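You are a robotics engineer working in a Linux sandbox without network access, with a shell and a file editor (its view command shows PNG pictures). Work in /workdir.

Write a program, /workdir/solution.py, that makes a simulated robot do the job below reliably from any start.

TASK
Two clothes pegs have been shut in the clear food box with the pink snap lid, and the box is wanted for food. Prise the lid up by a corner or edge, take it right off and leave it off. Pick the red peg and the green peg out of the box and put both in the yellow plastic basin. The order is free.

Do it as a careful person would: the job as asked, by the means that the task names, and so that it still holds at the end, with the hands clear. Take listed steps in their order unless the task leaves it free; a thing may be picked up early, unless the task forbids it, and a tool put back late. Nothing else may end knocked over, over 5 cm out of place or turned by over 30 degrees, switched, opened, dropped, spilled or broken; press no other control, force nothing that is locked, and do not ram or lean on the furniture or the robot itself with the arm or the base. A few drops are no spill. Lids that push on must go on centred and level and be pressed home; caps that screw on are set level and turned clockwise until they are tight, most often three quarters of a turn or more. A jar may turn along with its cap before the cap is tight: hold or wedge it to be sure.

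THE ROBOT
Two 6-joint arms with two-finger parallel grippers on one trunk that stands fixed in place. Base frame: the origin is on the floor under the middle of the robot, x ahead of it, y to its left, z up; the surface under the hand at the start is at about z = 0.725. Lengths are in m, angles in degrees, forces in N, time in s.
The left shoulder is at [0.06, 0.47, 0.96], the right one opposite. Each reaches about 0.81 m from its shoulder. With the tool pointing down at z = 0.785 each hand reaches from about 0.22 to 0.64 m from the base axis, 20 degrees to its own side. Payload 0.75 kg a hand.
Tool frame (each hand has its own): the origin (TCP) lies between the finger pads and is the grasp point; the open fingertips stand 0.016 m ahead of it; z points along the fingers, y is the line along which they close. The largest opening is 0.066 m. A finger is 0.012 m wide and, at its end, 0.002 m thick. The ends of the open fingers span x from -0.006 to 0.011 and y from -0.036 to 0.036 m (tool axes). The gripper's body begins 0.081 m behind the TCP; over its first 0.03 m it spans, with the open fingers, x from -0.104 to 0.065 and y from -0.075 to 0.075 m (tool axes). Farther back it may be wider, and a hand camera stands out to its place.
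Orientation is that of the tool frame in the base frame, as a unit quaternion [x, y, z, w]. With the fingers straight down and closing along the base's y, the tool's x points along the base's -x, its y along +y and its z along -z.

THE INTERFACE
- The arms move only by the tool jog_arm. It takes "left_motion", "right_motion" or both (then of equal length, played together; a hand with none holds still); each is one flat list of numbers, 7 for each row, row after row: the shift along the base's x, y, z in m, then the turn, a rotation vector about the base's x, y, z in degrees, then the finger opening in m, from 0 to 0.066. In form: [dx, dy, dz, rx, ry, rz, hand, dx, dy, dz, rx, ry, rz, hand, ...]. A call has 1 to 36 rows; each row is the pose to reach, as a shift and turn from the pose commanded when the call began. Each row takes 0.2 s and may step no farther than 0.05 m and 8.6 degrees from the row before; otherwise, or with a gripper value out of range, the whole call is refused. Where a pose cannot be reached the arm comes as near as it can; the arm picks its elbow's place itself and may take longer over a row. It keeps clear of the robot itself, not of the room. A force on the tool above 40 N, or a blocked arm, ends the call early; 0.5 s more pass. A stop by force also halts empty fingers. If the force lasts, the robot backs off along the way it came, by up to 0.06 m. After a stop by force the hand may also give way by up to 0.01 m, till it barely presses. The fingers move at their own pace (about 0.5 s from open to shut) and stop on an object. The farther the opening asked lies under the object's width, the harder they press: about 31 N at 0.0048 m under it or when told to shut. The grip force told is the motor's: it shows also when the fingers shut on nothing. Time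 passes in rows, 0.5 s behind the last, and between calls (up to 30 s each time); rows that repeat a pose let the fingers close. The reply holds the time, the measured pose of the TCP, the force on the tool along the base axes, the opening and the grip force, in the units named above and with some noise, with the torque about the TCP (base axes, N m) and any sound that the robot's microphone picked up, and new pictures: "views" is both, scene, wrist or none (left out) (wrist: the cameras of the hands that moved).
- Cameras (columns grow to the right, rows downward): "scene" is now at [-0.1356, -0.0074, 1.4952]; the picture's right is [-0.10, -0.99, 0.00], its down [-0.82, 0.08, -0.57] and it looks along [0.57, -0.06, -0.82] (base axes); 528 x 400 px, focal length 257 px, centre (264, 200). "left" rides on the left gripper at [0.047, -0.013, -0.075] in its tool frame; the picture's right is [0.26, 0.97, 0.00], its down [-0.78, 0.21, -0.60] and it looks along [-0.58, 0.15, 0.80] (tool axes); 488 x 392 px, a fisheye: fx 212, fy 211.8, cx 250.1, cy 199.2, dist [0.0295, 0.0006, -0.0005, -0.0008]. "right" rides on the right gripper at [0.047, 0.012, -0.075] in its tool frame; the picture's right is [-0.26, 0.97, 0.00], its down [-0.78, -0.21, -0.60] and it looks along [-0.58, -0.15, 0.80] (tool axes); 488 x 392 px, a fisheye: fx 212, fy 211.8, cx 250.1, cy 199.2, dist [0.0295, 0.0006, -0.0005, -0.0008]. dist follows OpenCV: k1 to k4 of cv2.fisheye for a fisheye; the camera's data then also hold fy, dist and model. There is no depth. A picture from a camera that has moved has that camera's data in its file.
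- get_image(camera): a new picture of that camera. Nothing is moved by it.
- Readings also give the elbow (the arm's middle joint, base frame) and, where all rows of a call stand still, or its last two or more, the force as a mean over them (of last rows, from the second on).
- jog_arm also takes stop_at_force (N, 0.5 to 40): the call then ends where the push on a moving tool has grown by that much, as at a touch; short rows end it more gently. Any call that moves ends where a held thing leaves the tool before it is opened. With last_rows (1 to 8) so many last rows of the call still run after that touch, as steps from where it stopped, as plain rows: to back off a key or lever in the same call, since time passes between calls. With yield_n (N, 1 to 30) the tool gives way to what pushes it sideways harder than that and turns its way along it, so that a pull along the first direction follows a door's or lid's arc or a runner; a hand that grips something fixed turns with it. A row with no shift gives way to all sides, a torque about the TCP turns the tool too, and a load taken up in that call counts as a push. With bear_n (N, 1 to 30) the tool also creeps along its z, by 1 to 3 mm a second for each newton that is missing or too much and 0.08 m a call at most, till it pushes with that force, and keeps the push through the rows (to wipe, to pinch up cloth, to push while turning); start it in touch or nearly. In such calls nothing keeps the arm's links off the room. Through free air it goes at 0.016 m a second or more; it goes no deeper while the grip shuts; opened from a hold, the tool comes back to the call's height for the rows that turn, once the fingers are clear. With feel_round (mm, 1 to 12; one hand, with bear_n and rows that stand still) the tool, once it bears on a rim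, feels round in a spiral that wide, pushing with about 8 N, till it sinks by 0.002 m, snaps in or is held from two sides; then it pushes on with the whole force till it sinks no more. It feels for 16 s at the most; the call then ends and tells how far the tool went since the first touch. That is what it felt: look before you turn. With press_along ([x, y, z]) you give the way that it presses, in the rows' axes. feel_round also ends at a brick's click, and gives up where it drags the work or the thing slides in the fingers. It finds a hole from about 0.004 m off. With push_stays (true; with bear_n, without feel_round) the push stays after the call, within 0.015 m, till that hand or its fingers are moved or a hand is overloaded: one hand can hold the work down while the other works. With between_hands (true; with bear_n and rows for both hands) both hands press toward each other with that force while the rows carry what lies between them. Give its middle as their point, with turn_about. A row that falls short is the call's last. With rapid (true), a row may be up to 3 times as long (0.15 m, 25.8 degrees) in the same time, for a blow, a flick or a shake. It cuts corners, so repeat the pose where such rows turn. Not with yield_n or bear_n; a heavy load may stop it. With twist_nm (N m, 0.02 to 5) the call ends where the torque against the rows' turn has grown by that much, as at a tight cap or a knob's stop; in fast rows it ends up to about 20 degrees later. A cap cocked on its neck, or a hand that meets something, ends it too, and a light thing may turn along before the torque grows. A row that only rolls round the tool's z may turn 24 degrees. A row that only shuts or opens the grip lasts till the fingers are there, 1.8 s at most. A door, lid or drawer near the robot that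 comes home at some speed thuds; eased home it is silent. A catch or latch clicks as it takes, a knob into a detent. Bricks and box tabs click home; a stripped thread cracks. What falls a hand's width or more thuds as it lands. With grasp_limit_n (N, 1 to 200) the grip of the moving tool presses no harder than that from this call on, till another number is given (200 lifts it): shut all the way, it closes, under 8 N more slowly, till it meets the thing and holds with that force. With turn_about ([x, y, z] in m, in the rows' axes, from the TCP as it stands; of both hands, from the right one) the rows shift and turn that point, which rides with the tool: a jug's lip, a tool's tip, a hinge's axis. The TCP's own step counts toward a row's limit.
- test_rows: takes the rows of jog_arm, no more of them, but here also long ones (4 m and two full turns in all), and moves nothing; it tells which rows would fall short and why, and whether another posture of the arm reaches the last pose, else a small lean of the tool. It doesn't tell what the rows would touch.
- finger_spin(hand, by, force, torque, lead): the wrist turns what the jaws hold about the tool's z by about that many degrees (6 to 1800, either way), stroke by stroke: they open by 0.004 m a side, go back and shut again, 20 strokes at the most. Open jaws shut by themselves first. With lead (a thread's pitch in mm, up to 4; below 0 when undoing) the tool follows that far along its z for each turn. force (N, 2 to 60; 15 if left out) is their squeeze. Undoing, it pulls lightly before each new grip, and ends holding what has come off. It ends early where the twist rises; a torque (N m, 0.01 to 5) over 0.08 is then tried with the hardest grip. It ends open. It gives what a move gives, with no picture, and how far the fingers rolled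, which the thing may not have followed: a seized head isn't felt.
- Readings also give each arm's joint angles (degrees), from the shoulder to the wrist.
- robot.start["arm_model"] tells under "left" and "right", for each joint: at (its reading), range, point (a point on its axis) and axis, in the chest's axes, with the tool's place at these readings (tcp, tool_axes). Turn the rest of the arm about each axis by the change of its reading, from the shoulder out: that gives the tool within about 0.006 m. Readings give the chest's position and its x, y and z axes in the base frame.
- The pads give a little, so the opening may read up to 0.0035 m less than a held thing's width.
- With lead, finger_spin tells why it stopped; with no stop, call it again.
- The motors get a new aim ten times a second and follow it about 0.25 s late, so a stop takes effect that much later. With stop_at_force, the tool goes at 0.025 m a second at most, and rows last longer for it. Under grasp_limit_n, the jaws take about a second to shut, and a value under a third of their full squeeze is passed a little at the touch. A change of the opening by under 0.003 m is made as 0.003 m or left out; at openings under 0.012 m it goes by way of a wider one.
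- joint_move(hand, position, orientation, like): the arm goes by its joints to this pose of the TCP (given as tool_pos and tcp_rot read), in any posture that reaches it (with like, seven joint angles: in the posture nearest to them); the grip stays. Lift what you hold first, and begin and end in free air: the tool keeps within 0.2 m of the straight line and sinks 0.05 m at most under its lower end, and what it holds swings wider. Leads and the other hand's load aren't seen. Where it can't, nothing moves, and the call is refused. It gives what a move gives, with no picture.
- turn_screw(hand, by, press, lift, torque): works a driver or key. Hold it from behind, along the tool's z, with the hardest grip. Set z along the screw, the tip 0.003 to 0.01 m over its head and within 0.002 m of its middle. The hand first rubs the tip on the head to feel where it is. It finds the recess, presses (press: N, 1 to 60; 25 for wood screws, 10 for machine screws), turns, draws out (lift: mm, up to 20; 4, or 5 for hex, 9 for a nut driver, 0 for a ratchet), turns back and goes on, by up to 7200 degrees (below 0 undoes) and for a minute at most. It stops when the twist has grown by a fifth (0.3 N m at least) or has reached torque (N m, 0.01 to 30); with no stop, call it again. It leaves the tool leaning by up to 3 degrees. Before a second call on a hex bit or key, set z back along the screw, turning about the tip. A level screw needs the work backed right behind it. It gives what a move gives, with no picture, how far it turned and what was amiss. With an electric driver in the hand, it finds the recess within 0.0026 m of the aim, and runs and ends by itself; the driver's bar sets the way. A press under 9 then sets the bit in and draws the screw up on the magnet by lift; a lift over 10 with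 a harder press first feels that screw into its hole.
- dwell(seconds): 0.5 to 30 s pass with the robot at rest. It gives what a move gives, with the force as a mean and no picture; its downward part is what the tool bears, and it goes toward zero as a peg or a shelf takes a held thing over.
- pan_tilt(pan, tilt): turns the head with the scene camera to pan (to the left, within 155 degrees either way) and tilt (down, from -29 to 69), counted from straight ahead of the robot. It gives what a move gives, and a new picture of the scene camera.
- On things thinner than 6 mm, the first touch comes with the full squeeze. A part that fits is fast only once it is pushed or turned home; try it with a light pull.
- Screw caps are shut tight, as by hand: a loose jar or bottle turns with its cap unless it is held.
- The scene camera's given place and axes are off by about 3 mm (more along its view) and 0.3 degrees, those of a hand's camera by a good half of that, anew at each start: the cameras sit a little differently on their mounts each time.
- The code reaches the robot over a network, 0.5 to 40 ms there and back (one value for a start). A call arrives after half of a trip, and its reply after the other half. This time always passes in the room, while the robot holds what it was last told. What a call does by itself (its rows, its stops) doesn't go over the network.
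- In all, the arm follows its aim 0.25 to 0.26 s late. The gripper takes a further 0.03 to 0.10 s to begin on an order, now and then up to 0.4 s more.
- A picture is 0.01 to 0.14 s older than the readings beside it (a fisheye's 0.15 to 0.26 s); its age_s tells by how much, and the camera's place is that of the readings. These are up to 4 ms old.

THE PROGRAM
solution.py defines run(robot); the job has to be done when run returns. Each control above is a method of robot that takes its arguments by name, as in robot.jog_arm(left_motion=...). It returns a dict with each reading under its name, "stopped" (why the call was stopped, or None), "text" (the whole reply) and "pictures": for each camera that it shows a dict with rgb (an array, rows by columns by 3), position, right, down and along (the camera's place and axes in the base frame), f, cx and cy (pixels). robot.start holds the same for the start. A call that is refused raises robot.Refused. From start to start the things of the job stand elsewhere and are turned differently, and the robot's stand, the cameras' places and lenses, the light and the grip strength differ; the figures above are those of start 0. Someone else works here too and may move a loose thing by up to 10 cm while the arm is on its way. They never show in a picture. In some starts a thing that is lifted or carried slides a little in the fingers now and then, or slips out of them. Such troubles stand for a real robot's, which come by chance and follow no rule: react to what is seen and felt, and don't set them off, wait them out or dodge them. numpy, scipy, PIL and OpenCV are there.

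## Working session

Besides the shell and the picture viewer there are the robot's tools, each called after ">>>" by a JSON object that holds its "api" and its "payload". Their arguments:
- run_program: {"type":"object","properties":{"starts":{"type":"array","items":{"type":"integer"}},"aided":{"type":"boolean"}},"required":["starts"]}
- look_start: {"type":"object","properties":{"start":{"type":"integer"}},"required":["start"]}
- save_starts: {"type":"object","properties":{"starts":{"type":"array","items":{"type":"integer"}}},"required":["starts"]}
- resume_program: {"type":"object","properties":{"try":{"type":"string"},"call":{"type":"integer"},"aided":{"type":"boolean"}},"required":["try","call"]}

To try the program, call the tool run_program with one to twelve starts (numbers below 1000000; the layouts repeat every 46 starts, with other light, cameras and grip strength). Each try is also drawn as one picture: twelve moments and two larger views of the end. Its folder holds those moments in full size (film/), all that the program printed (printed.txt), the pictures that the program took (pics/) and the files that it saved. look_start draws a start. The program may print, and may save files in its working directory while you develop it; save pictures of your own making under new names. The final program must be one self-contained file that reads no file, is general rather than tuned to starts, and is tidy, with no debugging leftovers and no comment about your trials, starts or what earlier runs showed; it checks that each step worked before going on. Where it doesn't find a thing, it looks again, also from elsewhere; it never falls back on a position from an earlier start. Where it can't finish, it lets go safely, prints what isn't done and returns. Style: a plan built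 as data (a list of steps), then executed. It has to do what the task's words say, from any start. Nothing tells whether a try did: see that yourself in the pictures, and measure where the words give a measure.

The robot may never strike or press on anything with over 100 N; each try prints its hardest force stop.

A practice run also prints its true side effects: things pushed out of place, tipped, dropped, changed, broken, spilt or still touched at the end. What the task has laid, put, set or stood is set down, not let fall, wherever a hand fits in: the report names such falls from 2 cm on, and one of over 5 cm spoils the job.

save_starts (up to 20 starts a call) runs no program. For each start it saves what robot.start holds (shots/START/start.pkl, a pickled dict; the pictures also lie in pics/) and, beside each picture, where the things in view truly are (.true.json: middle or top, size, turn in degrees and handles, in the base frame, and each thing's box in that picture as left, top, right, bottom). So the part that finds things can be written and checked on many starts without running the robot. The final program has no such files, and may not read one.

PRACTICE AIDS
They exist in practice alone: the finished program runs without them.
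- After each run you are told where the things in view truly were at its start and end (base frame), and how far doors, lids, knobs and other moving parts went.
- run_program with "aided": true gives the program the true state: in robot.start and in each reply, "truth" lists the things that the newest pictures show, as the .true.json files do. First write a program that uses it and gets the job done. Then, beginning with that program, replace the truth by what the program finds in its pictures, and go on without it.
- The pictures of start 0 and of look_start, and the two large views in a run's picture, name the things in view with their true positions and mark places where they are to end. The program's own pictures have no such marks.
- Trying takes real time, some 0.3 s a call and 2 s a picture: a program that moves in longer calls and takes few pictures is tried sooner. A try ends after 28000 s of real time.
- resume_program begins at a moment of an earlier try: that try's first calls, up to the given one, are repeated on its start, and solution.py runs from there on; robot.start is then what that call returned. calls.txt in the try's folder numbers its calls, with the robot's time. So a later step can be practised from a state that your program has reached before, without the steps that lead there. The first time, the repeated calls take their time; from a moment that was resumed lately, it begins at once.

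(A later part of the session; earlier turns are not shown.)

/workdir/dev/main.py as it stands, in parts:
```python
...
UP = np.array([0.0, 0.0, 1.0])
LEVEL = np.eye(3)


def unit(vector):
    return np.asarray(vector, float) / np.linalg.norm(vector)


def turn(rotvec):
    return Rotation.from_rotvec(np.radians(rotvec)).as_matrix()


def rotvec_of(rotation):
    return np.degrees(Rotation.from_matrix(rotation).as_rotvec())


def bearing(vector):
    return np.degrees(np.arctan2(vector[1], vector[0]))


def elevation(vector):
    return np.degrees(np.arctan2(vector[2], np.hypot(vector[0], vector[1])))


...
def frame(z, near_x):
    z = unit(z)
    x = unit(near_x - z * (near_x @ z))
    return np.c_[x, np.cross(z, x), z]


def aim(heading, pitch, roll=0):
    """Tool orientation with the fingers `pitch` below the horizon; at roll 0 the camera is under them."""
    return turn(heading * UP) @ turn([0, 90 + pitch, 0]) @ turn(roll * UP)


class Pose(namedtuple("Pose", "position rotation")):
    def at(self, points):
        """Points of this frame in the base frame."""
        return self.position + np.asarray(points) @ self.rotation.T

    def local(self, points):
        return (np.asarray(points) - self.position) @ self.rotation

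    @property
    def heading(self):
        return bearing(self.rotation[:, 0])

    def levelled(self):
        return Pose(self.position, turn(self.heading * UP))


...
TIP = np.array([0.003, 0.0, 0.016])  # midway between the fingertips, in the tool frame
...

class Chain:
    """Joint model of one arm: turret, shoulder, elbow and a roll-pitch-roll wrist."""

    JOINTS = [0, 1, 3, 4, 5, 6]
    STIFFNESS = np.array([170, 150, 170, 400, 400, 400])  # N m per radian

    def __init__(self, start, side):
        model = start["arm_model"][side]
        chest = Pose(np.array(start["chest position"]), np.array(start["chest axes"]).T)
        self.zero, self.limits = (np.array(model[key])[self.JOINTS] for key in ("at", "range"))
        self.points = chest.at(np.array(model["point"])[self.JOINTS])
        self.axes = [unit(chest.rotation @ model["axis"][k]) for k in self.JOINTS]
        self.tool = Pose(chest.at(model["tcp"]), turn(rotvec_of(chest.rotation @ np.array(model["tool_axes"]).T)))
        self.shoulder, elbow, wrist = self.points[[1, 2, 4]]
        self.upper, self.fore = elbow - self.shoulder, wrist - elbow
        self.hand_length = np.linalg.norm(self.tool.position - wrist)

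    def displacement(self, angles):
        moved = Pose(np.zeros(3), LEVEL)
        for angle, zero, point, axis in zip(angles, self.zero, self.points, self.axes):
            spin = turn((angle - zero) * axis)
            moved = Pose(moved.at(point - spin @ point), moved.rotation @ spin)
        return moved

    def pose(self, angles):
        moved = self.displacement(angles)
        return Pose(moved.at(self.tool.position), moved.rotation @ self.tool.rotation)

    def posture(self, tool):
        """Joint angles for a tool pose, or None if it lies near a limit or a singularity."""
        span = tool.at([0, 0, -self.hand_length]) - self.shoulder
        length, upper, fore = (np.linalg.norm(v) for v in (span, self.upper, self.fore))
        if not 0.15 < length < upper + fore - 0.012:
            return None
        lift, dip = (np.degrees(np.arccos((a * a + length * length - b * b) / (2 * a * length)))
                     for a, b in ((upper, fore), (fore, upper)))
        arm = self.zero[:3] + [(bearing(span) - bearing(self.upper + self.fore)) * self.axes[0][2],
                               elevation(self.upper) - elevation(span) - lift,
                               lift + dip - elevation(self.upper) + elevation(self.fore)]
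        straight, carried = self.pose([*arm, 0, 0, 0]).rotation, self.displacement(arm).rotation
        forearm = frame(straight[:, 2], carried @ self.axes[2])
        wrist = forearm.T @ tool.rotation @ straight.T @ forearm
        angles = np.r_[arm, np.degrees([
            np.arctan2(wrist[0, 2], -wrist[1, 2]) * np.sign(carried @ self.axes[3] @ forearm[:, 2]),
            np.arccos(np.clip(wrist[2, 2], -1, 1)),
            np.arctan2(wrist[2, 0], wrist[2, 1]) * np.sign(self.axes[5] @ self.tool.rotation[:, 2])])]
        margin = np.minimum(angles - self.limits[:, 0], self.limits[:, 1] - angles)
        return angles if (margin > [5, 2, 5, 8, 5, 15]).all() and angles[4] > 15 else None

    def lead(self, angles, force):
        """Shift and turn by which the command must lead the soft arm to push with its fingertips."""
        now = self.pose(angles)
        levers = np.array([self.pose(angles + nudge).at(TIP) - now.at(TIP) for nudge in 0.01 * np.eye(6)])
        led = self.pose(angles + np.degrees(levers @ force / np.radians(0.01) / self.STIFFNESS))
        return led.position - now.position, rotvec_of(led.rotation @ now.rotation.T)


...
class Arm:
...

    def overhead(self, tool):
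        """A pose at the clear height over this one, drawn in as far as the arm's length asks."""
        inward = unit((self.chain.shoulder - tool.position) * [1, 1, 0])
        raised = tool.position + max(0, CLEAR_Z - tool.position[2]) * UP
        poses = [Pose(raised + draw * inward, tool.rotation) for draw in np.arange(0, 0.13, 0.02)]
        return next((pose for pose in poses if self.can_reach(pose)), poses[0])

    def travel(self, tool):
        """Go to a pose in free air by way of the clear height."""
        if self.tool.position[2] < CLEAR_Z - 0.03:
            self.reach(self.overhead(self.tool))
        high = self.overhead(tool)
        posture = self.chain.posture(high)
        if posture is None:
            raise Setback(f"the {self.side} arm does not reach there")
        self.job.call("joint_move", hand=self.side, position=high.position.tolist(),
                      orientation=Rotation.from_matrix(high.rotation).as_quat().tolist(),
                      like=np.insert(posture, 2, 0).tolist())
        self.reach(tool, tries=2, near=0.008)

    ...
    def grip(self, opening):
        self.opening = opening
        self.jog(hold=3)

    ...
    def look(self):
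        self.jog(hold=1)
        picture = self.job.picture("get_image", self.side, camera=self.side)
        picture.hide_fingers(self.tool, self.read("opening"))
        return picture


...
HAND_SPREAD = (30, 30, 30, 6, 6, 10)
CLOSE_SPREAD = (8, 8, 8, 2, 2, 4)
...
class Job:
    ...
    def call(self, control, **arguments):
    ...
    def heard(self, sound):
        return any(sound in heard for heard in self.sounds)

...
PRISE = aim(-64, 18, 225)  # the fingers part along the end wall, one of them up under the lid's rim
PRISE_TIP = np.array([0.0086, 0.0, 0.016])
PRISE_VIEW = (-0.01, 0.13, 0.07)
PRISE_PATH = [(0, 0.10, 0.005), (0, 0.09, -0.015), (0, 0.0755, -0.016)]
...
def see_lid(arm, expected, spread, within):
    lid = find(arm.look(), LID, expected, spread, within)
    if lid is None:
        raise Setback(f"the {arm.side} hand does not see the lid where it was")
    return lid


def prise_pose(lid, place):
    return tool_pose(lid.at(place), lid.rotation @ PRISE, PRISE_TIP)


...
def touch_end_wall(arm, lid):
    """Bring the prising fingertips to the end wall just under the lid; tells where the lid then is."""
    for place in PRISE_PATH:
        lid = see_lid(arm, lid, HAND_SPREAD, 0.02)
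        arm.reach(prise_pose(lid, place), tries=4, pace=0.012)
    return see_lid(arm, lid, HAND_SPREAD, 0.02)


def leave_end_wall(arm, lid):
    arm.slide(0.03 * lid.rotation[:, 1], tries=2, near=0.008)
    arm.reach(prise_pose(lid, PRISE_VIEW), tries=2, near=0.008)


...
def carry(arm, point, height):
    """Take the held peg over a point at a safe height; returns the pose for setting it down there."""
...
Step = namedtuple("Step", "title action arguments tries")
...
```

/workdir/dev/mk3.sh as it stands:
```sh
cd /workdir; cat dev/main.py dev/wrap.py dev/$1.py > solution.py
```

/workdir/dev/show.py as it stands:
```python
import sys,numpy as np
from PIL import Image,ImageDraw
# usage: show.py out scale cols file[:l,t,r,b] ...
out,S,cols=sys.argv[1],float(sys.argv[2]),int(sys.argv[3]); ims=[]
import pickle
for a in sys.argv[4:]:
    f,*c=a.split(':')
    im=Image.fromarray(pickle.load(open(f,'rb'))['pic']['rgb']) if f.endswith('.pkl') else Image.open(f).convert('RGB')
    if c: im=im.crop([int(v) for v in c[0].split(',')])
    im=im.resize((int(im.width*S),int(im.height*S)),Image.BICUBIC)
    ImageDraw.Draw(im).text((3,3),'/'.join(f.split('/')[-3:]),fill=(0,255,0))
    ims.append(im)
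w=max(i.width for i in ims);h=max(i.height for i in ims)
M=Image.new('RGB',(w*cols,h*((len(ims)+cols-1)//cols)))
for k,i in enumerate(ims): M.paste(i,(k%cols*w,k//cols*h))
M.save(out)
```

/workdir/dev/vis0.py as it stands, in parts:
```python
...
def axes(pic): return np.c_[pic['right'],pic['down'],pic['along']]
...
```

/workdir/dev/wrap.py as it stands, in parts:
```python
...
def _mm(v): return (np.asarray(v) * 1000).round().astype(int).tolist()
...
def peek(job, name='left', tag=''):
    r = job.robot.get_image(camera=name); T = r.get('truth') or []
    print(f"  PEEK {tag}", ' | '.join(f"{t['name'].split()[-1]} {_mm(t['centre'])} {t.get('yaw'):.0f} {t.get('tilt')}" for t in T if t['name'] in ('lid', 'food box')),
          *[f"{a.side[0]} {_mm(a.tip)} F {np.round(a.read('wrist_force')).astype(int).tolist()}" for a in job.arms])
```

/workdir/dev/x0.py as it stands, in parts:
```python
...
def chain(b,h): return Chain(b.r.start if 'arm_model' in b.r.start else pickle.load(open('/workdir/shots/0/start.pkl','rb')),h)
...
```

```bash
cd /workdir && cp dev/main.py dev/main_v1.py && python - <<'EOF'
s = open('dev/main.py').read()
a = s.index('class Chain:'); b = s.index('    def overhead(self, tool):')
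new = '''class Chain:
    """Joint model of one arm: turret, shoulder, elbow and a roll-pitch-roll wrist."""

    JOINTS = [0, 1, 3, 4, 5, 6]
    STIFFNESS = np.array([250, 180, 330, 400, 400, 400])  # N m per radian
    # By friction the first three joints trail their commands: so far turning back, so far turning on.
    PLAY = np.array([[-0.15, -2.25, -0.65], [0.15, -0.2, 0.05]])

    def __init__(self, start, side):
        model = start["arm_model"][side]
        chest = Pose(np.array(start["chest position"]), np.array(start["chest axes"]).T)
        self.zero, self.limits = (np.array(model[key])[self.JOINTS] for key in ("at", "range"))
        self.points = chest.at(np.array(model["point"])[self.JOINTS])
        self.axes = [unit(chest.rotation @ model["axis"][k]) for k in self.JOINTS]
        self.tool = Pose(chest.at(model["tcp"]), turn(rotvec_of(chest.rotation @ np.array(model["tool_axes"]).T)))
        self.shoulder, elbow, wrist = self.points[[1, 2, 4]]
        self.upper, self.fore = elbow - self.shoulder, wrist - elbow
        self.hand_length = np.linalg.norm(self.tool.position - wrist)

    def displacement(self, angles):
        moved = Pose(np.zeros(3), LEVEL)
        for angle, zero, point, axis in zip(angles, self.zero, self.points, self.axes):
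            spin = turn((angle - zero) * axis)
            moved = Pose(moved.at(point - spin @ point), moved.rotation @ spin)
        return moved

    def pose(self, angles):
        return self.displacement(angles).carry(self.tool)

    def arm_angles(self, tool):
        """Angles of the first three joints, which bring the wrist to its place."""
        span = tool.at([0, 0, -self.hand_length]) - self.shoulder
        length, upper, fore = (np.linalg.norm(v) for v in (span, self.upper, self.fore))
        lift, dip = (np.degrees(np.arccos(np.clip((a * a + length * length - b * b) / (2 * a * length), -1, 1)))
                     for a, b in ((upper, fore), (fore, upper)))
        return self.zero[:3] + [(bearing(span) - bearing(self.upper + self.fore)) * self.axes[0][2],
                                elevation(self.upper) - elevation(span) - lift,
                                lift + dip - elevation(self.upper) + elevation(self.fore)]

    def posture(self, tool):
        """Joint angles for a tool pose, or None if it lies near a limit or a singularity."""
        length = np.linalg.norm(tool.at([0, 0, -self.hand_length]) - self.shoulder)
        if not 0.15 < length < np.linalg.norm(self.upper) + np.linalg.norm(self.fore) - 0.012:
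            return None
        arm = self.arm_angles(tool)
        straight, carried = self.pose([*arm, 0, 0, 0]).rotation, self.displacement(arm).rotation
        forearm = frame(straight[:, 2], carried @ self.axes[2])
        wrist = forearm.T @ tool.rotation @ straight.T @ forearm
        angles = np.r_[arm, np.degrees([
            np.arctan2(wrist[0, 2], -wrist[1, 2]) * np.sign(carried @ self.axes[3] @ forearm[:, 2]),
            np.arccos(np.clip(wrist[2, 2], -1, 1)),
            np.arctan2(wrist[2, 0], wrist[2, 1]) * np.sign(self.axes[5] @ self.tool.rotation[:, 2])])]
        margin = np.minimum(angles - self.limits[:, 0], self.limits[:, 1] - angles)
        return angles if (margin > [5, 2, 5, 8, 5, 15]).all() and angles[4] > 15 else None

    def swung(self, tool, change):
        """Where a tool pose goes when the first three joints turn by so much."""
        angles = self.arm_angles(tool)
        return self.displacement(angles + change).carry(self.displacement(angles).inverse().carry(tool))

    def lead(self, angles, force):
        """The move by which the command must lead the soft arm to push with its fingertips."""
        now = self.pose(angles)
        levers = np.array([self.pose(angles + nudge).at(TIP) - now.at(TIP) for nudge in 0.01 * np.eye(6)])
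        return now.move_to(self.pose(angles + np.degrees(levers @ force / np.radians(0.01) / self.STIFFNESS)))


def tool_pose(point, rotation, tip=TIP):
    return Pose(np.asarray(point) - rotation @ tip, rotation)


class Arm:
    def __init__(self, job, side):
        self.job, self.side = job, side
        self.chain = Chain(job.robot.start, side)
        self.opening = self.read("opening")
        self.play = Chain.PLAY.mean(axis=0)
        self.load = None
        outward = np.sign(self.chain.shoulder[1])
        self.rest = self.chain.shoulder + [0.26, 0.1 * outward, 0.03]

    def read(self, name):
        return self.job.reply[f"{self.side}_{name}"]

    @property
    def tool(self):
        return Pose(np.array(self.read("tool_pos")), Rotation.from_quat(self.read("tcp_rot")).as_matrix())

    @property
    def tip(self):
        return self.tool.at(TIP)

    @property
    def angles(self):
        return np.array(self.read("joint angles"))[Chain.JOINTS]

    def can_reach(self, *tools):
        return all(self.chain.posture(tool) is not None for tool in tools)

    def command(self, control, aimed, **arguments):
        """Make a call that aims the first three joints at these angles, and note how far they trail."""
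        self.job.call(control, **arguments)
        self.play = np.clip(aimed - self.chain.arm_angles(self.tool), *Chain.PLAY)

    def jog(self, move, pace=0.035, hold=0):
        """Shift and turn the command, after taking up the play of the joints that have to reverse."""
        start, end = self.tool, self.tool.moved(move)
        change = self.chain.arm_angles(end) - self.chain.arm_angles(start)
        play = np.select([change < -0.12, change > 0.12], Chain.PLAY, self.play)
        first, last = (start.move_to(self.chain.swung(tool, play - self.play)) for tool in (start, end))
        count = int(min(32, 1 + max(np.linalg.norm(move[:3]) / pace, np.linalg.norm(move[3:]) / 7)))
        rows = [[*row, self.opening] for row in [*np.linspace(first, last, count + 1), *[last] * hold]]
        self.command("jog_arm", self.chain.arm_angles(end) + play, **{f"{self.side}_motion": np.ravel(rows).tolist()})

    def reach(self, tool, tries=1, near=0.0015, **style):
        """Command what is missing to the pose, again and again: the soft joints stop short of a command."""
        for _ in range(tries):
            self.jog(self.tool.move_to(tool), **style)
            if np.linalg.norm(tool.at(TIP) - self.tip) < near:
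                break

    def slide(self, shift, **style):
        self.reach(Pose(self.tool.position + shift, self.tool.rotation), **style)

    def press(self, force):
        """Push on what the fingertips touch; returns the move that ends the push."""
        lead = self.chain.lead(self.angles, force)
        self.jog(lead, pace=0.005)
        return -lead

    def sink(self, tool, overrun=0.012):
        """Lower the hand over a pose until it touches down; tells how far above the pose it stopped."""
        while self.tip[2] > tool.at(TIP)[2] - overrun:
            before = self.tip[2]
            self.reach(Pose(tool.position + (before - 0.005 - tool.at(TIP)[2]) * UP, tool.rotation))
            if before - self.tip[2] < 0.0015:
                break
        return self.tip[2] - tool.at(TIP)[2]

'''
s = s[:a] + new + s[b:]
s = s.replace('''        self.job.call("joint_move", hand=self.side, position=high.position.tolist(),
                      orientation=Rotation.from_matrix(high.rotation).as_quat().tolist(),
                      like=np.insert(posture, 2, 0).tolist())''', '''        self.command("joint_move", posture[:3], hand=self.side, position=high.position.tolist(),
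                     orientation=Rotation.from_matrix(high.rotation).as_quat().tolist(),
                     like=np.insert(posture, 2, 0).tolist())''')
s = s.replace("self.jog(hold=3)", "self.jog(STILL, hold=2)").replace("self.jog(hold=1)", "self.jog(STILL)")
s = s.replace("LEVEL = np.eye(3)\n", "LEVEL = np.eye(3)\nSTILL = np.zeros(6)  # a move is a shift followed by a rotation vector\n")
s = s.replace('''    @property
    def heading(self):''', '''    def carry(self, pose):
        """A pose of this frame in the base frame."""
        return Pose(self.at(pose.position), self.rotation @ pose.rotation)

    def inverse(self):
        return Pose(self.local(np.zeros(3)), self.rotation.T)

    def moved(self, move):
        return Pose(self.position + move[:3], turn(move[3:]) @ self.rotation)

    def move_to(self, other):
        return np.r_[other.position - self.position, rotvec_of(other.rotation @ self.rotation.T)]

    @property
    def heading(self):''')
open('dev/main.py', 'w').write(s)
EOF
cat > dev/f1.py <<'EOF'

HOLD_TIP = np.array([0.0086, 0.0, 0.016])
HOLD_PATH = [(-0.02, -0.08, 0.10), (0, -0.055, 0.03), (0, -0.052, 0.005)]
def hold_rotation(arm, lid):
    radial = bearing(lid.at(HOLD_PATH[-1]) - arm.chain.shoulder)
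    for pitch in (60, 55, 50, 45, 40, 35, 30, 25):
        rotation = aim(radial, pitch)
        if arm.can_reach(*(tool_pose(lid.at(place), rotation, HOLD_TIP) for place in [*HOLD_PATH, (0, -0.05, -0.015)])):
            print('pitch', pitch)
            return rotation

def prise_lid(job):
    left, right = job.arms
    block = hold_rotation(right, job.lid)
    left.opening, right.opening = 0.008, 0
    left.travel(prise_pose(job.lid, PRISE_VIEW))
    right.travel(tool_pose(job.lid.at(HOLD_PATH[0]), block, HOLD_TIP))
    lid, far_view = (see_lid(arm, job.lid, HAND_SPREAD, 0.05) for arm in job.arms)
    right.reach(tool_pose(far_view.at(HOLD_PATH[1]), block, HOLD_TIP), tries=2, near=0.005)
    far_view = see_lid(right, far_view, CLOSE_SPREAD, 0.02)
    right.reach(tool_pose(far_view.at(HOLD_PATH[2]), block, HOLD_TIP), tries=2, near=0.003, pace=0.01)
    peek(job, tag='touch')
    unpress = right.press(np.array([0, 0, -18.]))
    peek(job, tag='pressed')
    lid = touch_end_wall(left, lid)
    unpush = left.press(-14 * unit(lid.rotation[:, 1] * [1, 1, 0]))
    peek(job, tag='pushed')
    left.grip(0.04)
    peek(job, tag='opened')
    right.jog(unpress)
    peek(job, tag='right eased')
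    right.slide(0.03 * UP)
    peek(job, tag='right off')
    left.jog(unpush)
    leave_end_wall(left, lid)
    peek(job, tag='left off')
PLAN = [Step("find", survey, (), 1), Step("prise", prise_lid, (), 1)]
EOF
sh dev/mk3.sh f1
```

```text
(no output)
```

>>> {"api": "run_program", "payload": {"starts": [0], "aided": true}}

```text
start 0: the program ran to its end; ended at 40 s after 44 calls; force stops 0; side effects: none; picture: runs/024_start0/film.png
truly, at the start (base frame, m): food box middle [0.45, 0.02, 0.789], turned 90.0 degrees; plastic basin middle [0.364, -0.228, 0.751], turned -159.0 degrees; lid middle [0.45, 0.02, 0.816], turned 90.0 degrees; round chopping board middle [0.47, 0.02, 0.742], turned 90.0 degrees; clothes peg middle [0.651, 0.214, 0.73], turned 90.0 degrees; clothes peg jaw middle [0.651, 0.225, 0.73], turned to -0.0 degrees (shut 0.0, open 26.0)
truly, at the end (base frame, m): food box middle [0.451, 0.012, 0.789], turned 90.0 degrees; plastic basin middle [0.364, -0.228, 0.751], turned -159.0 degrees; lid middle [0.451, 0.012, 0.816], turned 90.0 degrees; round chopping board middle [0.47, 0.02, 0.742], turned 90.0 degrees; clothes peg middle [0.651, 0.214, 0.73], turned 90.0 degrees; clothes peg jaw middle [0.651, 0.225, 0.73], turned to -0.0 degrees (shut 0.0, open 26.0)
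truly, parts that move: clothes peg jaw turns from 0 (shut) to 26 (open) degrees: -0 at the start, -0 to -0 on the way, -0 at the end; clothes peg jaw turns from 0 (shut) to 26 (open) degrees: -0 at the start, -0 to -0 on the way, -0 at the end; clothes peg jaw turns from 0 (shut) to 26 (open) degrees: -0 at the start, -0 to -0 on the way, -0 at the end; clothes peg jaw turns from 0 (shut) to 26 (open) degrees: -0 at the start, -0 to -0 on the way, -0 at the end; clothes peg jaw turns from 0 (shut) to 26 (open) degrees: -0 at the start, -0 to -0 on the way, -0 at the end
50, 20, 816] 90 0
   FIND #5 lid ([462, 22, 823], [-0.5, -2.1, 0.5], 'moved', [1, 0, 0]) 0.0
[25.7] touch_end_wall<prise_lid l [26, -31, -55] -> [464, 124, 824] F [-8, 5, 8] 0.0072 q   
[26.6] look<see_lid l [0, 0, 0] -> [464, 124, 824] F [-7, 6, 9] 0.0072 q   
  PIC #6 left box [450, 21, 788] 90 0 | basin [364, -228, 751] -159 0 | lid [450, 21, 816] 90 0
   FIND #6 lid ([461, 22, 821], [-0.5, -2.1, 1.1], 'moved', [-1, 0, -2]) 0.0
[28.0] touch_end_wall<prise_lid l [-1, -10, -23] -> [463, 115, 802] F [-7, 6, 8] 0.0072 q   
[28.9] look<see_lid l [0, 0, 0] -> [463, 115, 802] F [-6, 5, 8] 0.0072 q   
  PIC #7 left box [450, 21, 788] 90 0 | basin [364, -228, 751] -159 0 | lid [450, 21, 816] 90 0
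   FIND #7 lid ([460, 22, 820], [-0.4, -2.2, 1.3], 'moved', [-1, 0, -1]) 0.0
[30.2] touch_end_wall<prise_lid l [-1, -16, -2] -> [464, 100, 801] F [-9, 8, 8] 0.0072 q   
[31.1] touch_end_wall<prise_lid l [3, -3, 17] -> [463, 100, 800] F [-3, 4, -7] 0.0072 q   
[32.0] look<see_lid l [0, 0, 0] -> [462, 100, 798] F [-2, 3, -9] 0.0072 q   
  PIC #8 left box [450, 21, 788] 90 0 | basin [364, -228, 751] -159 0 | lid [450, 21, 816] 90 0
   FIND #8 lid ([460, 22, 820], [-0.4, -2.2, 1.4], 'moved', [0, 0, 0]) 0.0
[33.4] press<prise_lid l [-5, -12, 7] -> [465, 99, 799] F [-6, 14, -8] 0.0072 q   
  PEEK pushed box [450, 20, 789] 90 0 | lid [450, 20, 816] 90 0 l [465, 99, 799] F [-6, 14, -8] r [452, -24, 825] F [-1, -4, 27]
[35.0] grip<prise_lid l [0, 0, 0] -> [465, 99, 800] F [-4, 12, -5] 0.0396 q   
  PEEK opened box [453, 19, 790] 89 2 | lid [453, 18, 818] 89 2 l [465, 99, 800] F [-4, 12, -5] r [453, -25, 825] F [-2, -5, 28]
[36.1] prise_lid<<module> r [14, 16, 68] -> [453, -27, 827] F [2, 2, -7] 0.0 q   
  PEEK right eased box [451, 11, 792] 91 3 | lid [451, 9, 820] 91 3 l [460, 90, 803] F [-2, 4, -8] r [453, -27, 827] F [2, 2, -7]
[37.0] slide<prise_lid r [0, 0, 30] -> [451, -24, 853] F [-1, -2, -8] 0.0 q   
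  PEEK right off box [449, 8, 792] 92 3 | lid [449, 6, 820] 92 3 l [457, 87, 803] F [-3, 2, -6] r [451, -24, 853] F [-1, -2, -8]
[38.0] prise_lid<<module> l [-1, 18, -27] -> [462, 98, 800] F [2, -3, 3] 0.0403 q   
[38.9] slide<leave_end_wall l [3, 28, 17] -> [462, 130, 797] F [9, -6, -13] 0.0403 q   
[40.4] leave_end_wall<prise_lid l [-14, 27, 87] -> [449, 155, 889] F [10, -6, -12] 0.0403 q   
  PEEK left off box [451, 12, 789] 90 0 | lid [451, 12, 816] 90 0 l [449, 155, 889] F [10, -6, -12] r [452, -24, 855] F [1, 0, -9]
Done: the lid is off and both pegs are in the basin.
```

```bash
cd /workdir && head -32 runs/024_start0/printed.txt | cut -c1-200 | tail -22; ls runs/024_start0/pics | grep png; cd runs/024_start0/pics; python /workdir/dev/show.py /workdir/dev/m0.png 2.5 2 $(ls *left.png | tail -6 | head -4 | sed 's/$/:100,20,400,260/')
```

```text
[13.6] travel<prise_lid r JM -> [430, -63, 922] F [-12, -13, -1] 0.066 q [48, 22, 88, 0, 42, -1]  
[14.5] travel<prise_lid r [1, 2, -7] -> [435, -57, 921] F [1, -1, 5] 0.0 q   
[15.4] look<see_lid l [0, 0, 0] -> [441, 153, 881] F [0, 0, 6] 0.0072 q   
  PIC #2 left box [450, 20, 789] 90 0 | basin [364, -228, 751] -159 0 | lid [450, 20, 816] 90 0
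   FIND #2 lid ([461, 22, 823], [-0.8, -1.9, 0.5], 'moved', [11, 3, 5]) 0.0
[16.4] look<see_lid r [0, 0, 0] -> [434, -57, 920] F [-1, -1, 4] 0.0 q   
  PIC #3 right box [450, 20, 789] 90 0 | basin [364, -228, 751] -159 0 | lid [450, 20, 816] 90 0
   FIND #3 lid ([452, 25, 821], [2.7, 0.1, -2.6], 'moved', [2, 6, 4]) 0.1
[17.9] prise_lid r [20, 33, -65] -> [452, -29, 850] F [-12, -14, 1] 0.0 q   
[18.8] look<see_lid r [0, 0, 0] -> [452, -29, 850] F [-11, -13, 2] 0.0 q   
  PIC #4 right box [450, 20, 789] 90 0 | basin [364, -228, 751] -159 0 | lid [450, 20, 816] 90 0
   FIND #4 lid ([451, 23, 820], [2.6, 0.1, -2.8], 'moved', [0, -1, -1]) 0.0
[20.2] prise_lid r [-3, 1, -29] -> [451, -23, 828] F [2, 2, 6] 0.0 q   
  PEEK touch box [450, 20, 789] 90 0 | lid [450, 20, 816] 90 0 l [440, 153, 880] F [-1, 1, 5] r [451, -23, 828] F [2, 2, 6]
[22.8] press<prise_lid r [-10, -12, -42] -> [451, -23, 825] F [-3, -5, 26] 0.0 q   
  PEEK pressed box [450, 20, 788] 90 0 | lid [450, 20, 816] 90 0 l [440, 153, 880] F [-1, 2, 6] r [451, -23, 825] F [-3, -5, 26]
[23.7] look<see_lid l [0, 0, 0] -> [440, 153, 880] F [-1, 1, 4] 0.0072 q   
  PIC #5 left box [450, 20, 788] 90 0 | basin [364, -228, 751] -159 0 | lid [450, 20, 816] 90 0
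   FIND #5 lid ([462, 22, 823], [-0.5, -2.1, 0.5], 'moved', [1, 0, 0]) 0.0
[25.7] touch_end_wall<prise_lid l [26, -31, -55] -> [464, 124, 824] F [-8, 5, 8] 0.0072 q   
[26.6] look<see_lid l [0, 0, 0] -> [464, 124, 824] F [-7, 6, 9] 0.0072 q   
  PIC #6 left box [450, 21, 788] 90 0 | basin [364, -228, 751] -159 0 | lid [450, 21, 816] 90 0
000_left.png
000_right.png
000_scene.png
006_scene.png
013_left.png
015_right.png
019_right.png
021_left.png
023_left.png
025_left.png
029_left.png
032_left.png
037_left.png
039_left.png
041_left.png
044_left.png
046_left.png
050_left.png
```

View /workdir/dev/m0.png

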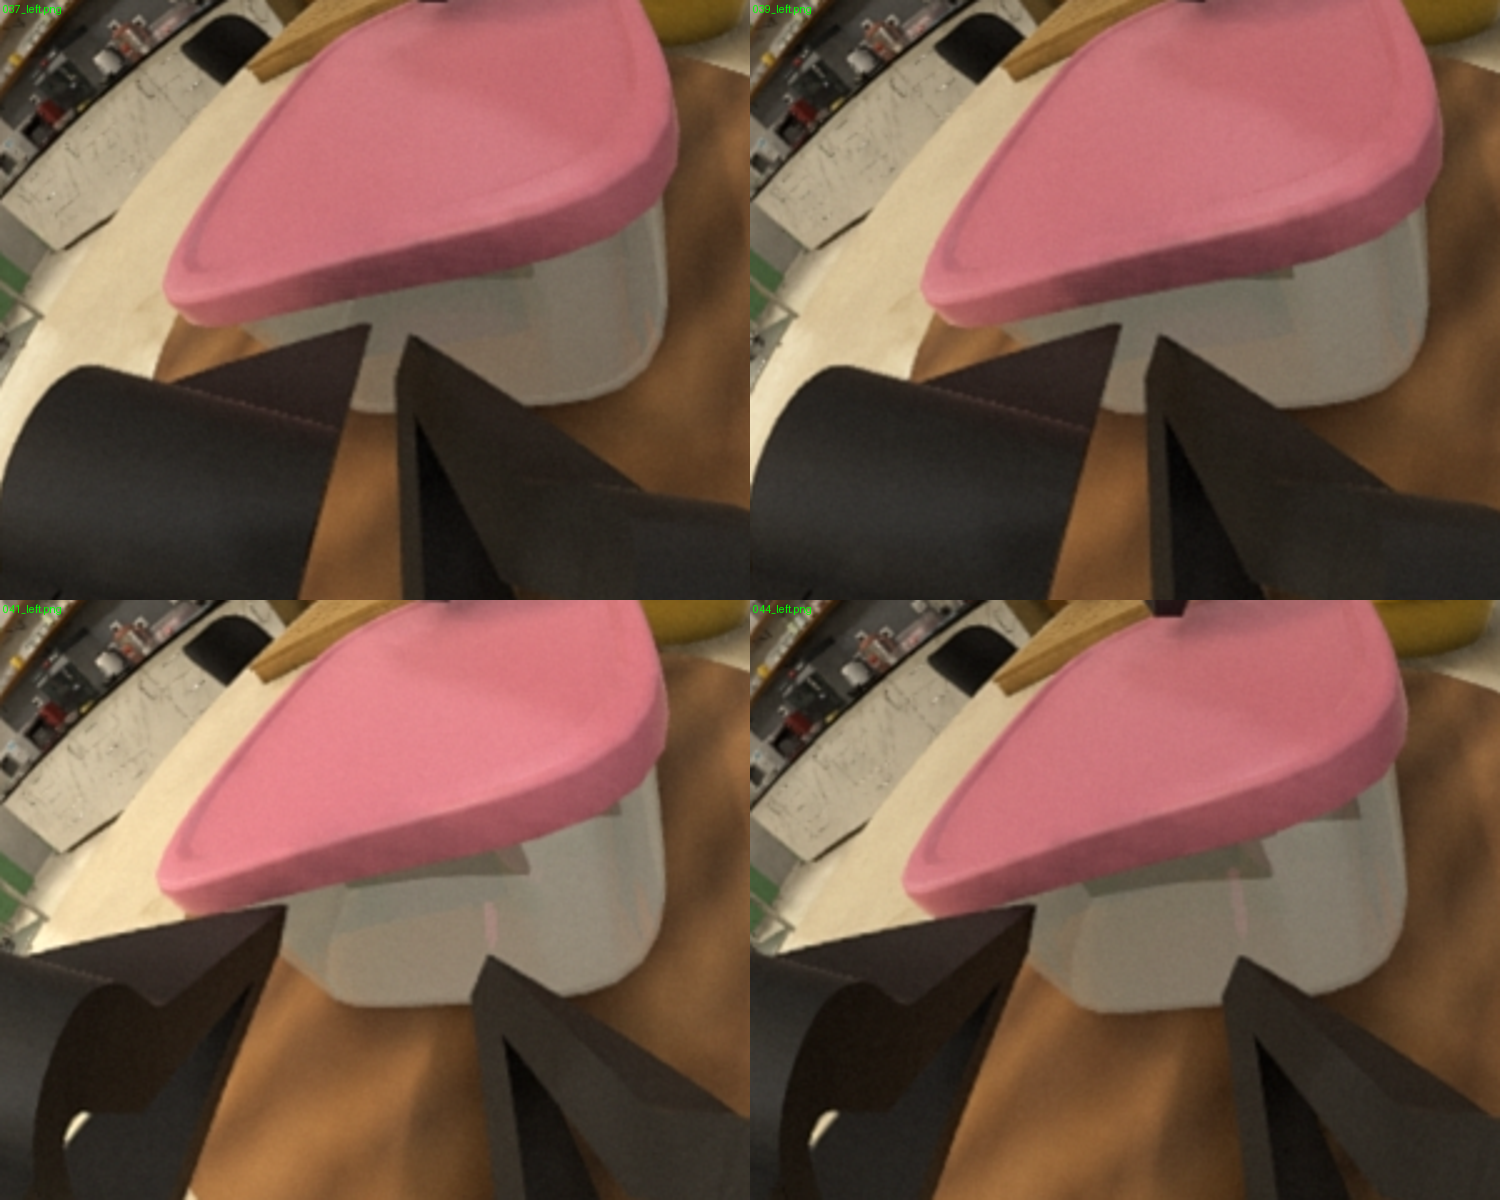

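```bash
cd /workdir && python - <<'EOF'
import sys; sys.path.insert(0,'dev')
from main import *
print(PRISE.round(2))
EOF
cat > dev/f1.py <<'EOF'

HOLD_TIP = np.array([0.0086, 0.0, 0.016])
HOLD_PATH = [(-0.02, -0.09, 0.10), (0, -0.068, 0.03), (0, -0.068, 0.004)]
def hold_rotation(arm, lid):
    radial = bearing(lid.at(HOLD_PATH[-1]) - arm.chain.shoulder)
    for pitch in (60, 55, 50, 45, 40, 35, 30, 25):
        rotation = aim(radial, pitch)
        if arm.can_reach(*(tool_pose(lid.at(place), rotation, HOLD_TIP) for place in [*HOLD_PATH, (0, -0.05, -0.015)])):
            print('pitch', pitch)
            return rotation

def prise_lid(job):
    left, right = job.arms
    block = hold_rotation(right, job.lid)
    left.opening, right.opening = 0.008, 0
    left.travel(prise_pose(job.lid, PRISE_VIEW))
    right.travel(tool_pose(job.lid.at(HOLD_PATH[0]), block, HOLD_TIP))
    lid, far_view = (see_lid(arm, job.lid, HAND_SPREAD, 0.05) for arm in job.arms)
    right.reach(tool_pose(far_view.at(HOLD_PATH[1]), block, HOLD_TIP), tries=2, near=0.005)
    far_view = see_lid(right, far_view, CLOSE_SPREAD, 0.02)
    right.reach(tool_pose(far_view.at(HOLD_PATH[2]), block, HOLD_TIP), tries=1, near=0.003, pace=0.01)
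    unpress = right.press(np.array([0, 4, -18.]))
    peek(job, tag='pressed')
    for push in (12, 16, 20, 24, 28):
        left.grip(0.008)
        for place in PRISE_PATH[(push > 12) * 1:]:
            lid = see_lid(left, lid, HAND_SPREAD, 0.02)
            left.reach(prise_pose(lid, place), tries=1, pace=0.012)
        unpush = left.press(-push * unit(lid.rotation[:, 1] * [1, 1, 0]))
        lid = see_lid(left, lid, HAND_SPREAD, 0.02)
        print('PUSH', push, 'tip', _mm(lid.local(left.tool.at(PRISE_TIP))), 'y', (left.tool.rotation[:, 1] @ lid.rotation).round(2))
        left.grip(0.04)
        peek(job, tag='opened')
        left.jog(unpush)
        peek(job, tag='eased')
        if job.heard('pop'): break
    right.jog(unpress)
    peek(job, tag='right eased')
    right.slide(0.03 * UP)
    leave_end_wall(left, lid)
    peek(job, tag='left off')
PLAN = [Step("find", survey, (), 1), Step("prise", prise_lid, (), 1)]
EOF
sh dev/mk3.sh f1
```

```text
[[-0.54 -0.73  0.42]
 [-0.51 -0.11 -0.85]
 [ 0.67 -0.67 -0.31]]
```

>>> {"api": "run_program", "payload": {"starts": [0], "aided": true}}

```text
start 0: the program ran to its end; ended at 86 s after 98 calls; force stops 0; side effects: none; picture: runs/025_start0/film.png
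truly, at the start (base frame, m): food box middle [0.45, 0.02, 0.789], turned 90.0 degrees; plastic basin middle [0.364, -0.228, 0.751], turned -159.0 degrees; lid middle [0.45, 0.02, 0.816], turned 90.0 degrees; round chopping board middle [0.47, 0.02, 0.742], turned 90.0 degrees; clothes peg middle [0.651, 0.214, 0.73], turned 90.0 degrees; clothes peg jaw middle [0.651, 0.225, 0.73], turned to -0.0 degrees (shut 0.0, open 26.0)
truly, at the end (base frame, m): food box middle [0.453, 0.018, 0.789], turned 89.0 degrees; plastic basin middle [0.364, -0.228, 0.751], turned -159.0 degrees; lid middle [0.453, 0.018, 0.816], turned 89.0 degrees; round chopping board middle [0.47, 0.02, 0.742], turned 90.0 degrees; clothes peg middle [0.651, 0.214, 0.73], turned 90.0 degrees; clothes peg jaw middle [0.651, 0.225, 0.73], turned to -0.0 degrees (shut 0.0, open 26.0)
truly, parts that move: clothes peg jaw turns from 0 (shut) to 26 (open) degrees: -0 at the start, -0 to -0 on the way, -0 at the end; clothes peg jaw turns from 0 (shut) to 26 (open) degrees: -0 at the start, -0 to -0 on the way, -0 at the end; clothes peg jaw turns from 0 (shut) to 26 (open) degrees: -0 at the start, -0 to -0 on the way, -0 at the end; clothes peg jaw turns from 0 (shut) to 26 (open) degrees: -0 at the start, -0 to -0 on the way, -0 at the end; clothes peg jaw turns from 0 (shut) to 26 (open) degrees: -0 at the start, -0 to -0 on the way, -0 at the end; clothes peg jaw turns from 0 (shut) to 26 (open) degrees: -0 at the start, -0 to -0 on the way, -0 at the end; clothes peg jaw turns from 0 (shut) to 26 (open) degrees: -0 at the start, -0 to -0 on the way, -0 at the end; clothes peg jaw turns from 0 (shut) to 26 (open) degrees: -0 at the start, -0 to -0 on the way, -0 at the end
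4 | lid [453, 16, 820] 89 4 l [467, 97, 805] F [-2, 14, -8] r [455, -42, 824] F [0, -8, 30]
[70.0] prise_lid<<module> l [3, 25, -30] -> [465, 100, 802] F [3, -3, 3] 0.0396 q   
  PEEK eased box [452, 19, 791] 89 2 | lid [452, 18, 819] 89 2 l [465, 100, 802] F [3, -3, 3] r [454, -40, 825] F [1, -5, 26]
[71.5] grip<prise_lid l [0, 0, 0] -> [465, 101, 802] F [3, -3, 4] 0.0074 q   
[72.5] look<see_lid l [0, 0, 0] -> [465, 101, 801] F [2, -3, 4] 0.0074 q   
  PIC #18 left box [452, 19, 790] 89 1 | basin [364, -228, 751] -159 0 | lid [452, 19, 817] 89 1
   FIND #18 lid ([462, 20, 821], [0.7, -2.3, 0.7], 'moved', [0, 1, -1]) 0.1
[73.8] prise_lid l [4, 11, 20] -> [465, 114, 803] F [9, -6, -14] 0.0074 q   
[74.8] look<see_lid l [0, 0, 0] -> [465, 115, 804] F [7, -5, -13] 0.0074 q   
  PIC #19 left box [452, 20, 789] 89 1 | basin [364, -228, 751] -159 0 | lid [452, 19, 817] 89 1
   FIND #19 lid ([462, 21, 821], [0.1, -2.2, 0.6], 'moved', [0, 1, -1]) 0.1
[76.0] prise_lid l [-2, -15, -17] -> [465, 101, 803] F [-9, 7, 8] 0.0074 q   
[77.9] press<prise_lid l [-7, -25, 31] -> [466, 98, 806] F [-2, 16, -10] 0.0074 q   
[78.8] look<see_lid l [0, 0, 0] -> [466, 98, 806] F [-1, 16, -10] 0.0074 q   
  PIC #20 left box [452, 19, 790] 89 2 | basin [364, -228, 751] -159 0 | lid [452, 18, 818] 89 2
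   FIND #20 lid ([462, 19, 822], [1.2, -2.0, 0.7], 'moved', [0, -2, 1]) 0.1
PUSH 28 tip [2, 75, -14] y [-0.72 -0.13 -0.68]
[80.5] grip<prise_lid l [0, 0, 0] -> [465, 97, 806] F [-2, 17, -8] 0.0398 q   
  PEEK opened box [453, 17, 793] 89 4 | lid [454, 15, 821] 89 4 l [465, 97, 806] F [-2, 17, -8] r [455, -43, 824] F [0, -8, 31]
[81.4] prise_lid<<module> l [4, 28, -32] -> [463, 102, 803] F [4, -4, 4] 0.0403 q   
  PEEK eased box [452, 18, 791] 90 2 | lid [452, 17, 818] 90 2 l [463, 102, 803] F [4, -4, 4] r [454, -41, 825] F [1, -4, 25]
[82.6] prise_lid<<module> r [18, 10, 64] -> [453, -39, 826] F [9, 10, -6] 0.0 q   
  PEEK right eased box [453, 18, 789] 89 0 | lid [453, 18, 816] 89 0 l [463, 103, 803] F [0, -2, 6] r [453, -39, 826] F [9, 10, -6]
[83.5] slide<prise_lid r [0, 0, 30] -> [452, -41, 852] F [-2, -1, -8] 0.0 q   
[84.5] slide<leave_end_wall l [2, 29, 16] -> [461, 132, 802] F [9, -5, -13] 0.0403 q   
[85.8] leave_end_wall<prise_lid l [-11, 19, 90] -> [455, 150, 894] F [10, -6, -10] 0.0403 q   
  PEEK left off box [453, 18, 789] 89 0 | lid [453, 18, 816] 89 0 l [455, 150, 894] F [10, -6, -10] r [452, -40, 853] F [-1, -1, -8]
Done: the lid is off and both pegs are in the basin.
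```

```bash
cd /workdir && grep "PUSH\|PEEK\|press\|pop" runs/025_start0/printed.txt | cut -c1-200
```

```text
[23.4] press<prise_lid r [-13, -7, -39] -> [452, -38, 825] F [3, -1, 28] 0.0 q   
  PEEK pressed box [450, 20, 789] 90 0 | lid [450, 20, 816] 90 0 l [440, 152, 879] F [-1, 2, 6] r [452, -38, 825] F [3, -1, 28]
[33.5] press<prise_lid l [0, -12, 21] -> [465, 100, 800] F [-3, 11, -4] 0.0072 q   
PUSH 12 tip [3, 75, -17] y [-0.73 -0.13 -0.68]
  PEEK opened box [451, 20, 791] 89 2 | lid [451, 19, 818] 89 2 l [467, 100, 801] F [-4, 12, -4] r [453, -39, 824] F [1, -4, 29]
  PEEK eased box [451, 21, 790] 90 1 | lid [451, 20, 818] 90 1 l [465, 101, 798] F [5, -1, 5] r [453, -38, 825] F [0, -1, 26]
[44.4] press<prise_lid l [-2, -15, 26] -> [463, 100, 802] F [-3, 14, -11] 0.0084 q   
PUSH 16 tip [-1, 75, -16] y [-0.73 -0.12 -0.68]
  PEEK opened box [452, 20, 792] 89 3 | lid [452, 18, 819] 89 3 l [463, 99, 803] F [-2, 14, -10] r [454, -40, 825] F [0, -6, 28]
  PEEK eased box [452, 20, 791] 89 2 | lid [452, 19, 819] 89 2 l [462, 100, 801] F [3, -3, 4] r [453, -40, 825] F [1, -4, 26]
[55.3] press<prise_lid l [-4, -18, 27] -> [464, 99, 805] F [-4, 14, -8] 0.0084 q   
PUSH 20 tip [-1, 76, -13] y [-0.73 -0.12 -0.68]
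  PEEK opened box [453, 19, 793] 89 4 | lid [453, 17, 820] 89 4 l [463, 98, 806] F [-2, 14, -10] r [454, -41, 824] F [-1, -6, 30]
  PEEK eased box [453, 20, 791] 89 3 | lid [452, 18, 819] 89 3 l [460, 100, 803] F [4, -4, 3] r [454, -40, 825] F [1, -4, 26]
[66.5] press<prise_lid l [-6, -21, 28] -> [467, 98, 804] F [-4, 16, -9] 0.0089 q   
PUSH 24 tip [2, 75, -16] y [-0.72 -0.12 -0.68]
  PEEK opened box [453, 18, 793] 89 4 | lid [453, 16, 820] 89 4 l [467, 97, 805] F [-2, 14, -8] r [455, -42, 824] F [0, -8, 30]
  PEEK eased box [452, 19, 791] 89 2 | lid [452, 18, 819] 89 2 l [465, 100, 802] F [3, -3, 3] r [454, -40, 825] F [1, -5, 26]
[77.9] press<prise_lid l [-7, -25, 31] -> [466, 98, 806] F [-2, 16, -10] 0.0074 q   
PUSH 28 tip [2, 75, -14] y [-0.72 -0.13 -0.68]
  PEEK opened box [453, 17, 793] 89 4 | lid [454, 15, 821] 89 4 l [465, 97, 806] F [-2, 17, -8] r [455, -43, 824] F [0, -8, 31]
  PEEK eased box [452, 18, 791] 90 2 | lid [452, 17, 818] 90 2 l [463, 102, 803] F [4, -4, 4] r [454, -41, 825] F [1, -4, 25]
  PEEK right eased box [453, 18, 789] 89 0 | lid [453, 18, 816] 89 0 l [463, 103, 803] F [0, -2, 6] r [453, -39, 826] F [9, 10, -6]
  PEEK left off box [453, 18, 789] 89 0 | lid [453, 18, 816] 89 0 l [455, 150, 894] F [10, -6, -10] r [452, -40, 853] F [-1, -1, -8]
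```

```bash
cd /workdir && sed -n 26,62p runs/020_start0/printed.txt | cut -c1-220; ls runs/020_start0/film; python dev/show.py dev/m0.png 1.0 3 runs/021_start0/film/0[6-9]*.png runs/021_start0/film/1*.png; python -c "
from PIL import Image; print(Image.open('runs/021_start0/film/06_32s.png').size)"
```

```text
  PIC #5 left box [450, 20, 789] 90 0 | peg [441, 15, 769] 90 0 | basin [364, -228, 751] -159 0 | lid [450, 20, 816] 90 0
   FIND #5 lid ([461, 22, 824], [-1.0, -1.6, 0.5], 'moved', [0, 0, 0]) 0.1
[24.3] touch_end_wall<prise_lid l [22, -28, -57] -> [461, 127, 823] F [-8, 5, 8] 0.0072 q   
[25.1] touch_end_wall<prise_lid l [3, -2, 0] -> [464, 124, 823] F [-8, 5, 8] 0.0072 q   
[26.0] look<see_lid l [0, 0, 0] -> [464, 124, 823] F [-8, 5, 9] 0.0072 q   
  PIC #6 left box [450, 21, 789] 90 0 | peg [441, 15, 769] 90 0 | basin [364, -228, 751] -159 0 | lid [450, 21, 816] 90 0
   FIND #6 lid ([461, 23, 821], [-0.8, -2.1, 1.1], 'moved', [-1, 1, -3]) 0.0
[27.1] touch_end_wall<prise_lid l [-1, -9, -22] -> [462, 116, 802] F [-7, 5, 9] 0.0072 q   
[28.0] look<see_lid l [0, 0, 0] -> [462, 115, 802] F [-6, 4, 8] 0.0072 q   
  PIC #7 left box [450, 21, 789] 90 0 | peg [441, 15, 769] 90 0 | basin [364, -228, 751] -159 0 | lid [450, 21, 816] 90 0
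   FIND #7 lid ([460, 23, 820], [-0.8, -2.2, 1.3], 'moved', [0, 0, -1]) 0.0
[29.0] touch_end_wall<prise_lid l [0, -14, -2] -> [462, 101, 800] F [-9, 7, 8] 0.0072 q   
[29.9] look<see_lid l [0, 0, 0] -> [462, 101, 800] F [-8, 6, 8] 0.0072 q   
  PIC #8 left box [450, 21, 789] 90 0 | peg [441, 15, 769] 90 0 | basin [364, -228, 751] -159 0 | lid [450, 21, 816] 90 0
   FIND #8 lid ([460, 23, 820], [-0.8, -2.2, 1.4], 'moved', [0, 0, 0]) 0.1
[31.4] prise_lid<<module> l [-9, -21, 11] -> [452, 83, 804] F [-7, 4, 5] 0.0072 q   
[31.4] prise_lid<<module> r [-11, 23, 14] -> [440, -40, 789] F [-8, -5, 2] 0.0 q   
[32.9] grip<prise_lid l [0, 0, 0] -> [452, 81, 804] F [-5, 5, 1] 0.0403 q   
[34.2] prise_lid<<module> l [9, 21, -11] -> [464, 97, 802] F [3, -3, 4] 0.0403 q   
[34.2] prise_lid<<module> r [11, -23, -14] -> [455, -55, 788] F [4, 2, 3] 0.0 q   
[34.9] slide<prise_lid r [-1, -20, 0] -> [451, -76, 774] F [10, 8, -6] 0.0 q   
[35.6] slide<prise_lid r [3, 2, 14] -> [451, -77, 780] F [14, 10, -10] 0.0 q   
[36.4] slide<leave_end_wall l [-1, 30, 0] -> [461, 128, 791] F [7, -4, -5] 0.0403 q   
[37.1] slide<leave_end_wall l [2, -1, 9] -> [460, 130, 792] F [8, -5, -11] 0.0403 q   
[38.2] leave_end_wall<prise_lid l [-13, 26, 92] -> [452, 153, 889] F [9, -5, -10] 0.0403 q   
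[39.8] travel<park r [0, 0, 153] -> [453, -77, 926] F [-2, -1, -9] 0.0 q   
[41.6] park<prise_lid r JM -> [320, -570, 967] F [13, -4, 0] 0.0 q [-21, -12, 118, 0, 75, -22]  
[42.4] travel<park r [-3, 0, 7] -> [317, -571, 974] F [14, -5, 0] 0.0 q   
prise the lid up: the lid did not pop
[43.3] travel<park l [0, 0, 54] -> [450, 155, 939] F [-1, 1, -10] 0.0403 q   
[46.5] park<head_views l JM -> [315, 568, 963] F [1, 0, -9] 0.0403 q [-21, -12, 119, 0, 75, -21]  
[47.2] travel<park l [1, 2, 11] -> [315, 571, 974] F [1, 1, -8] 0.0403 q   
  PIC #9 scene box [373, 22, 789] 105 0 | peg [360, 13, 769] 104 0 | basin [364, -228, 751] -159 0
   FIND #9 basin ([357, -230, 780], [-3.3, -6.8, 0.7], 'moved', [-143, -230, 4]) 0.1
   FIND #9 lid ([373, 21, 818], [-1.3, -2.0, 14.0], 'moved', [-127, 21, 2]) 0.0
prise the lid up: the left arm does not reach there
  PIC #10 scene box [373, 22, 789] 105 0 | peg [360, 13, 769] 104 0 | basin [364, -228, 751] -159 0
00_0s.png
01_5s.png
02_13s.png
03_19s.png
04_24s.png
05_35s.png
06_42s.png
07_48s.png
08_49s.png
09_51s.png
10_53s.png
11_53s.png
(640, 400)
```

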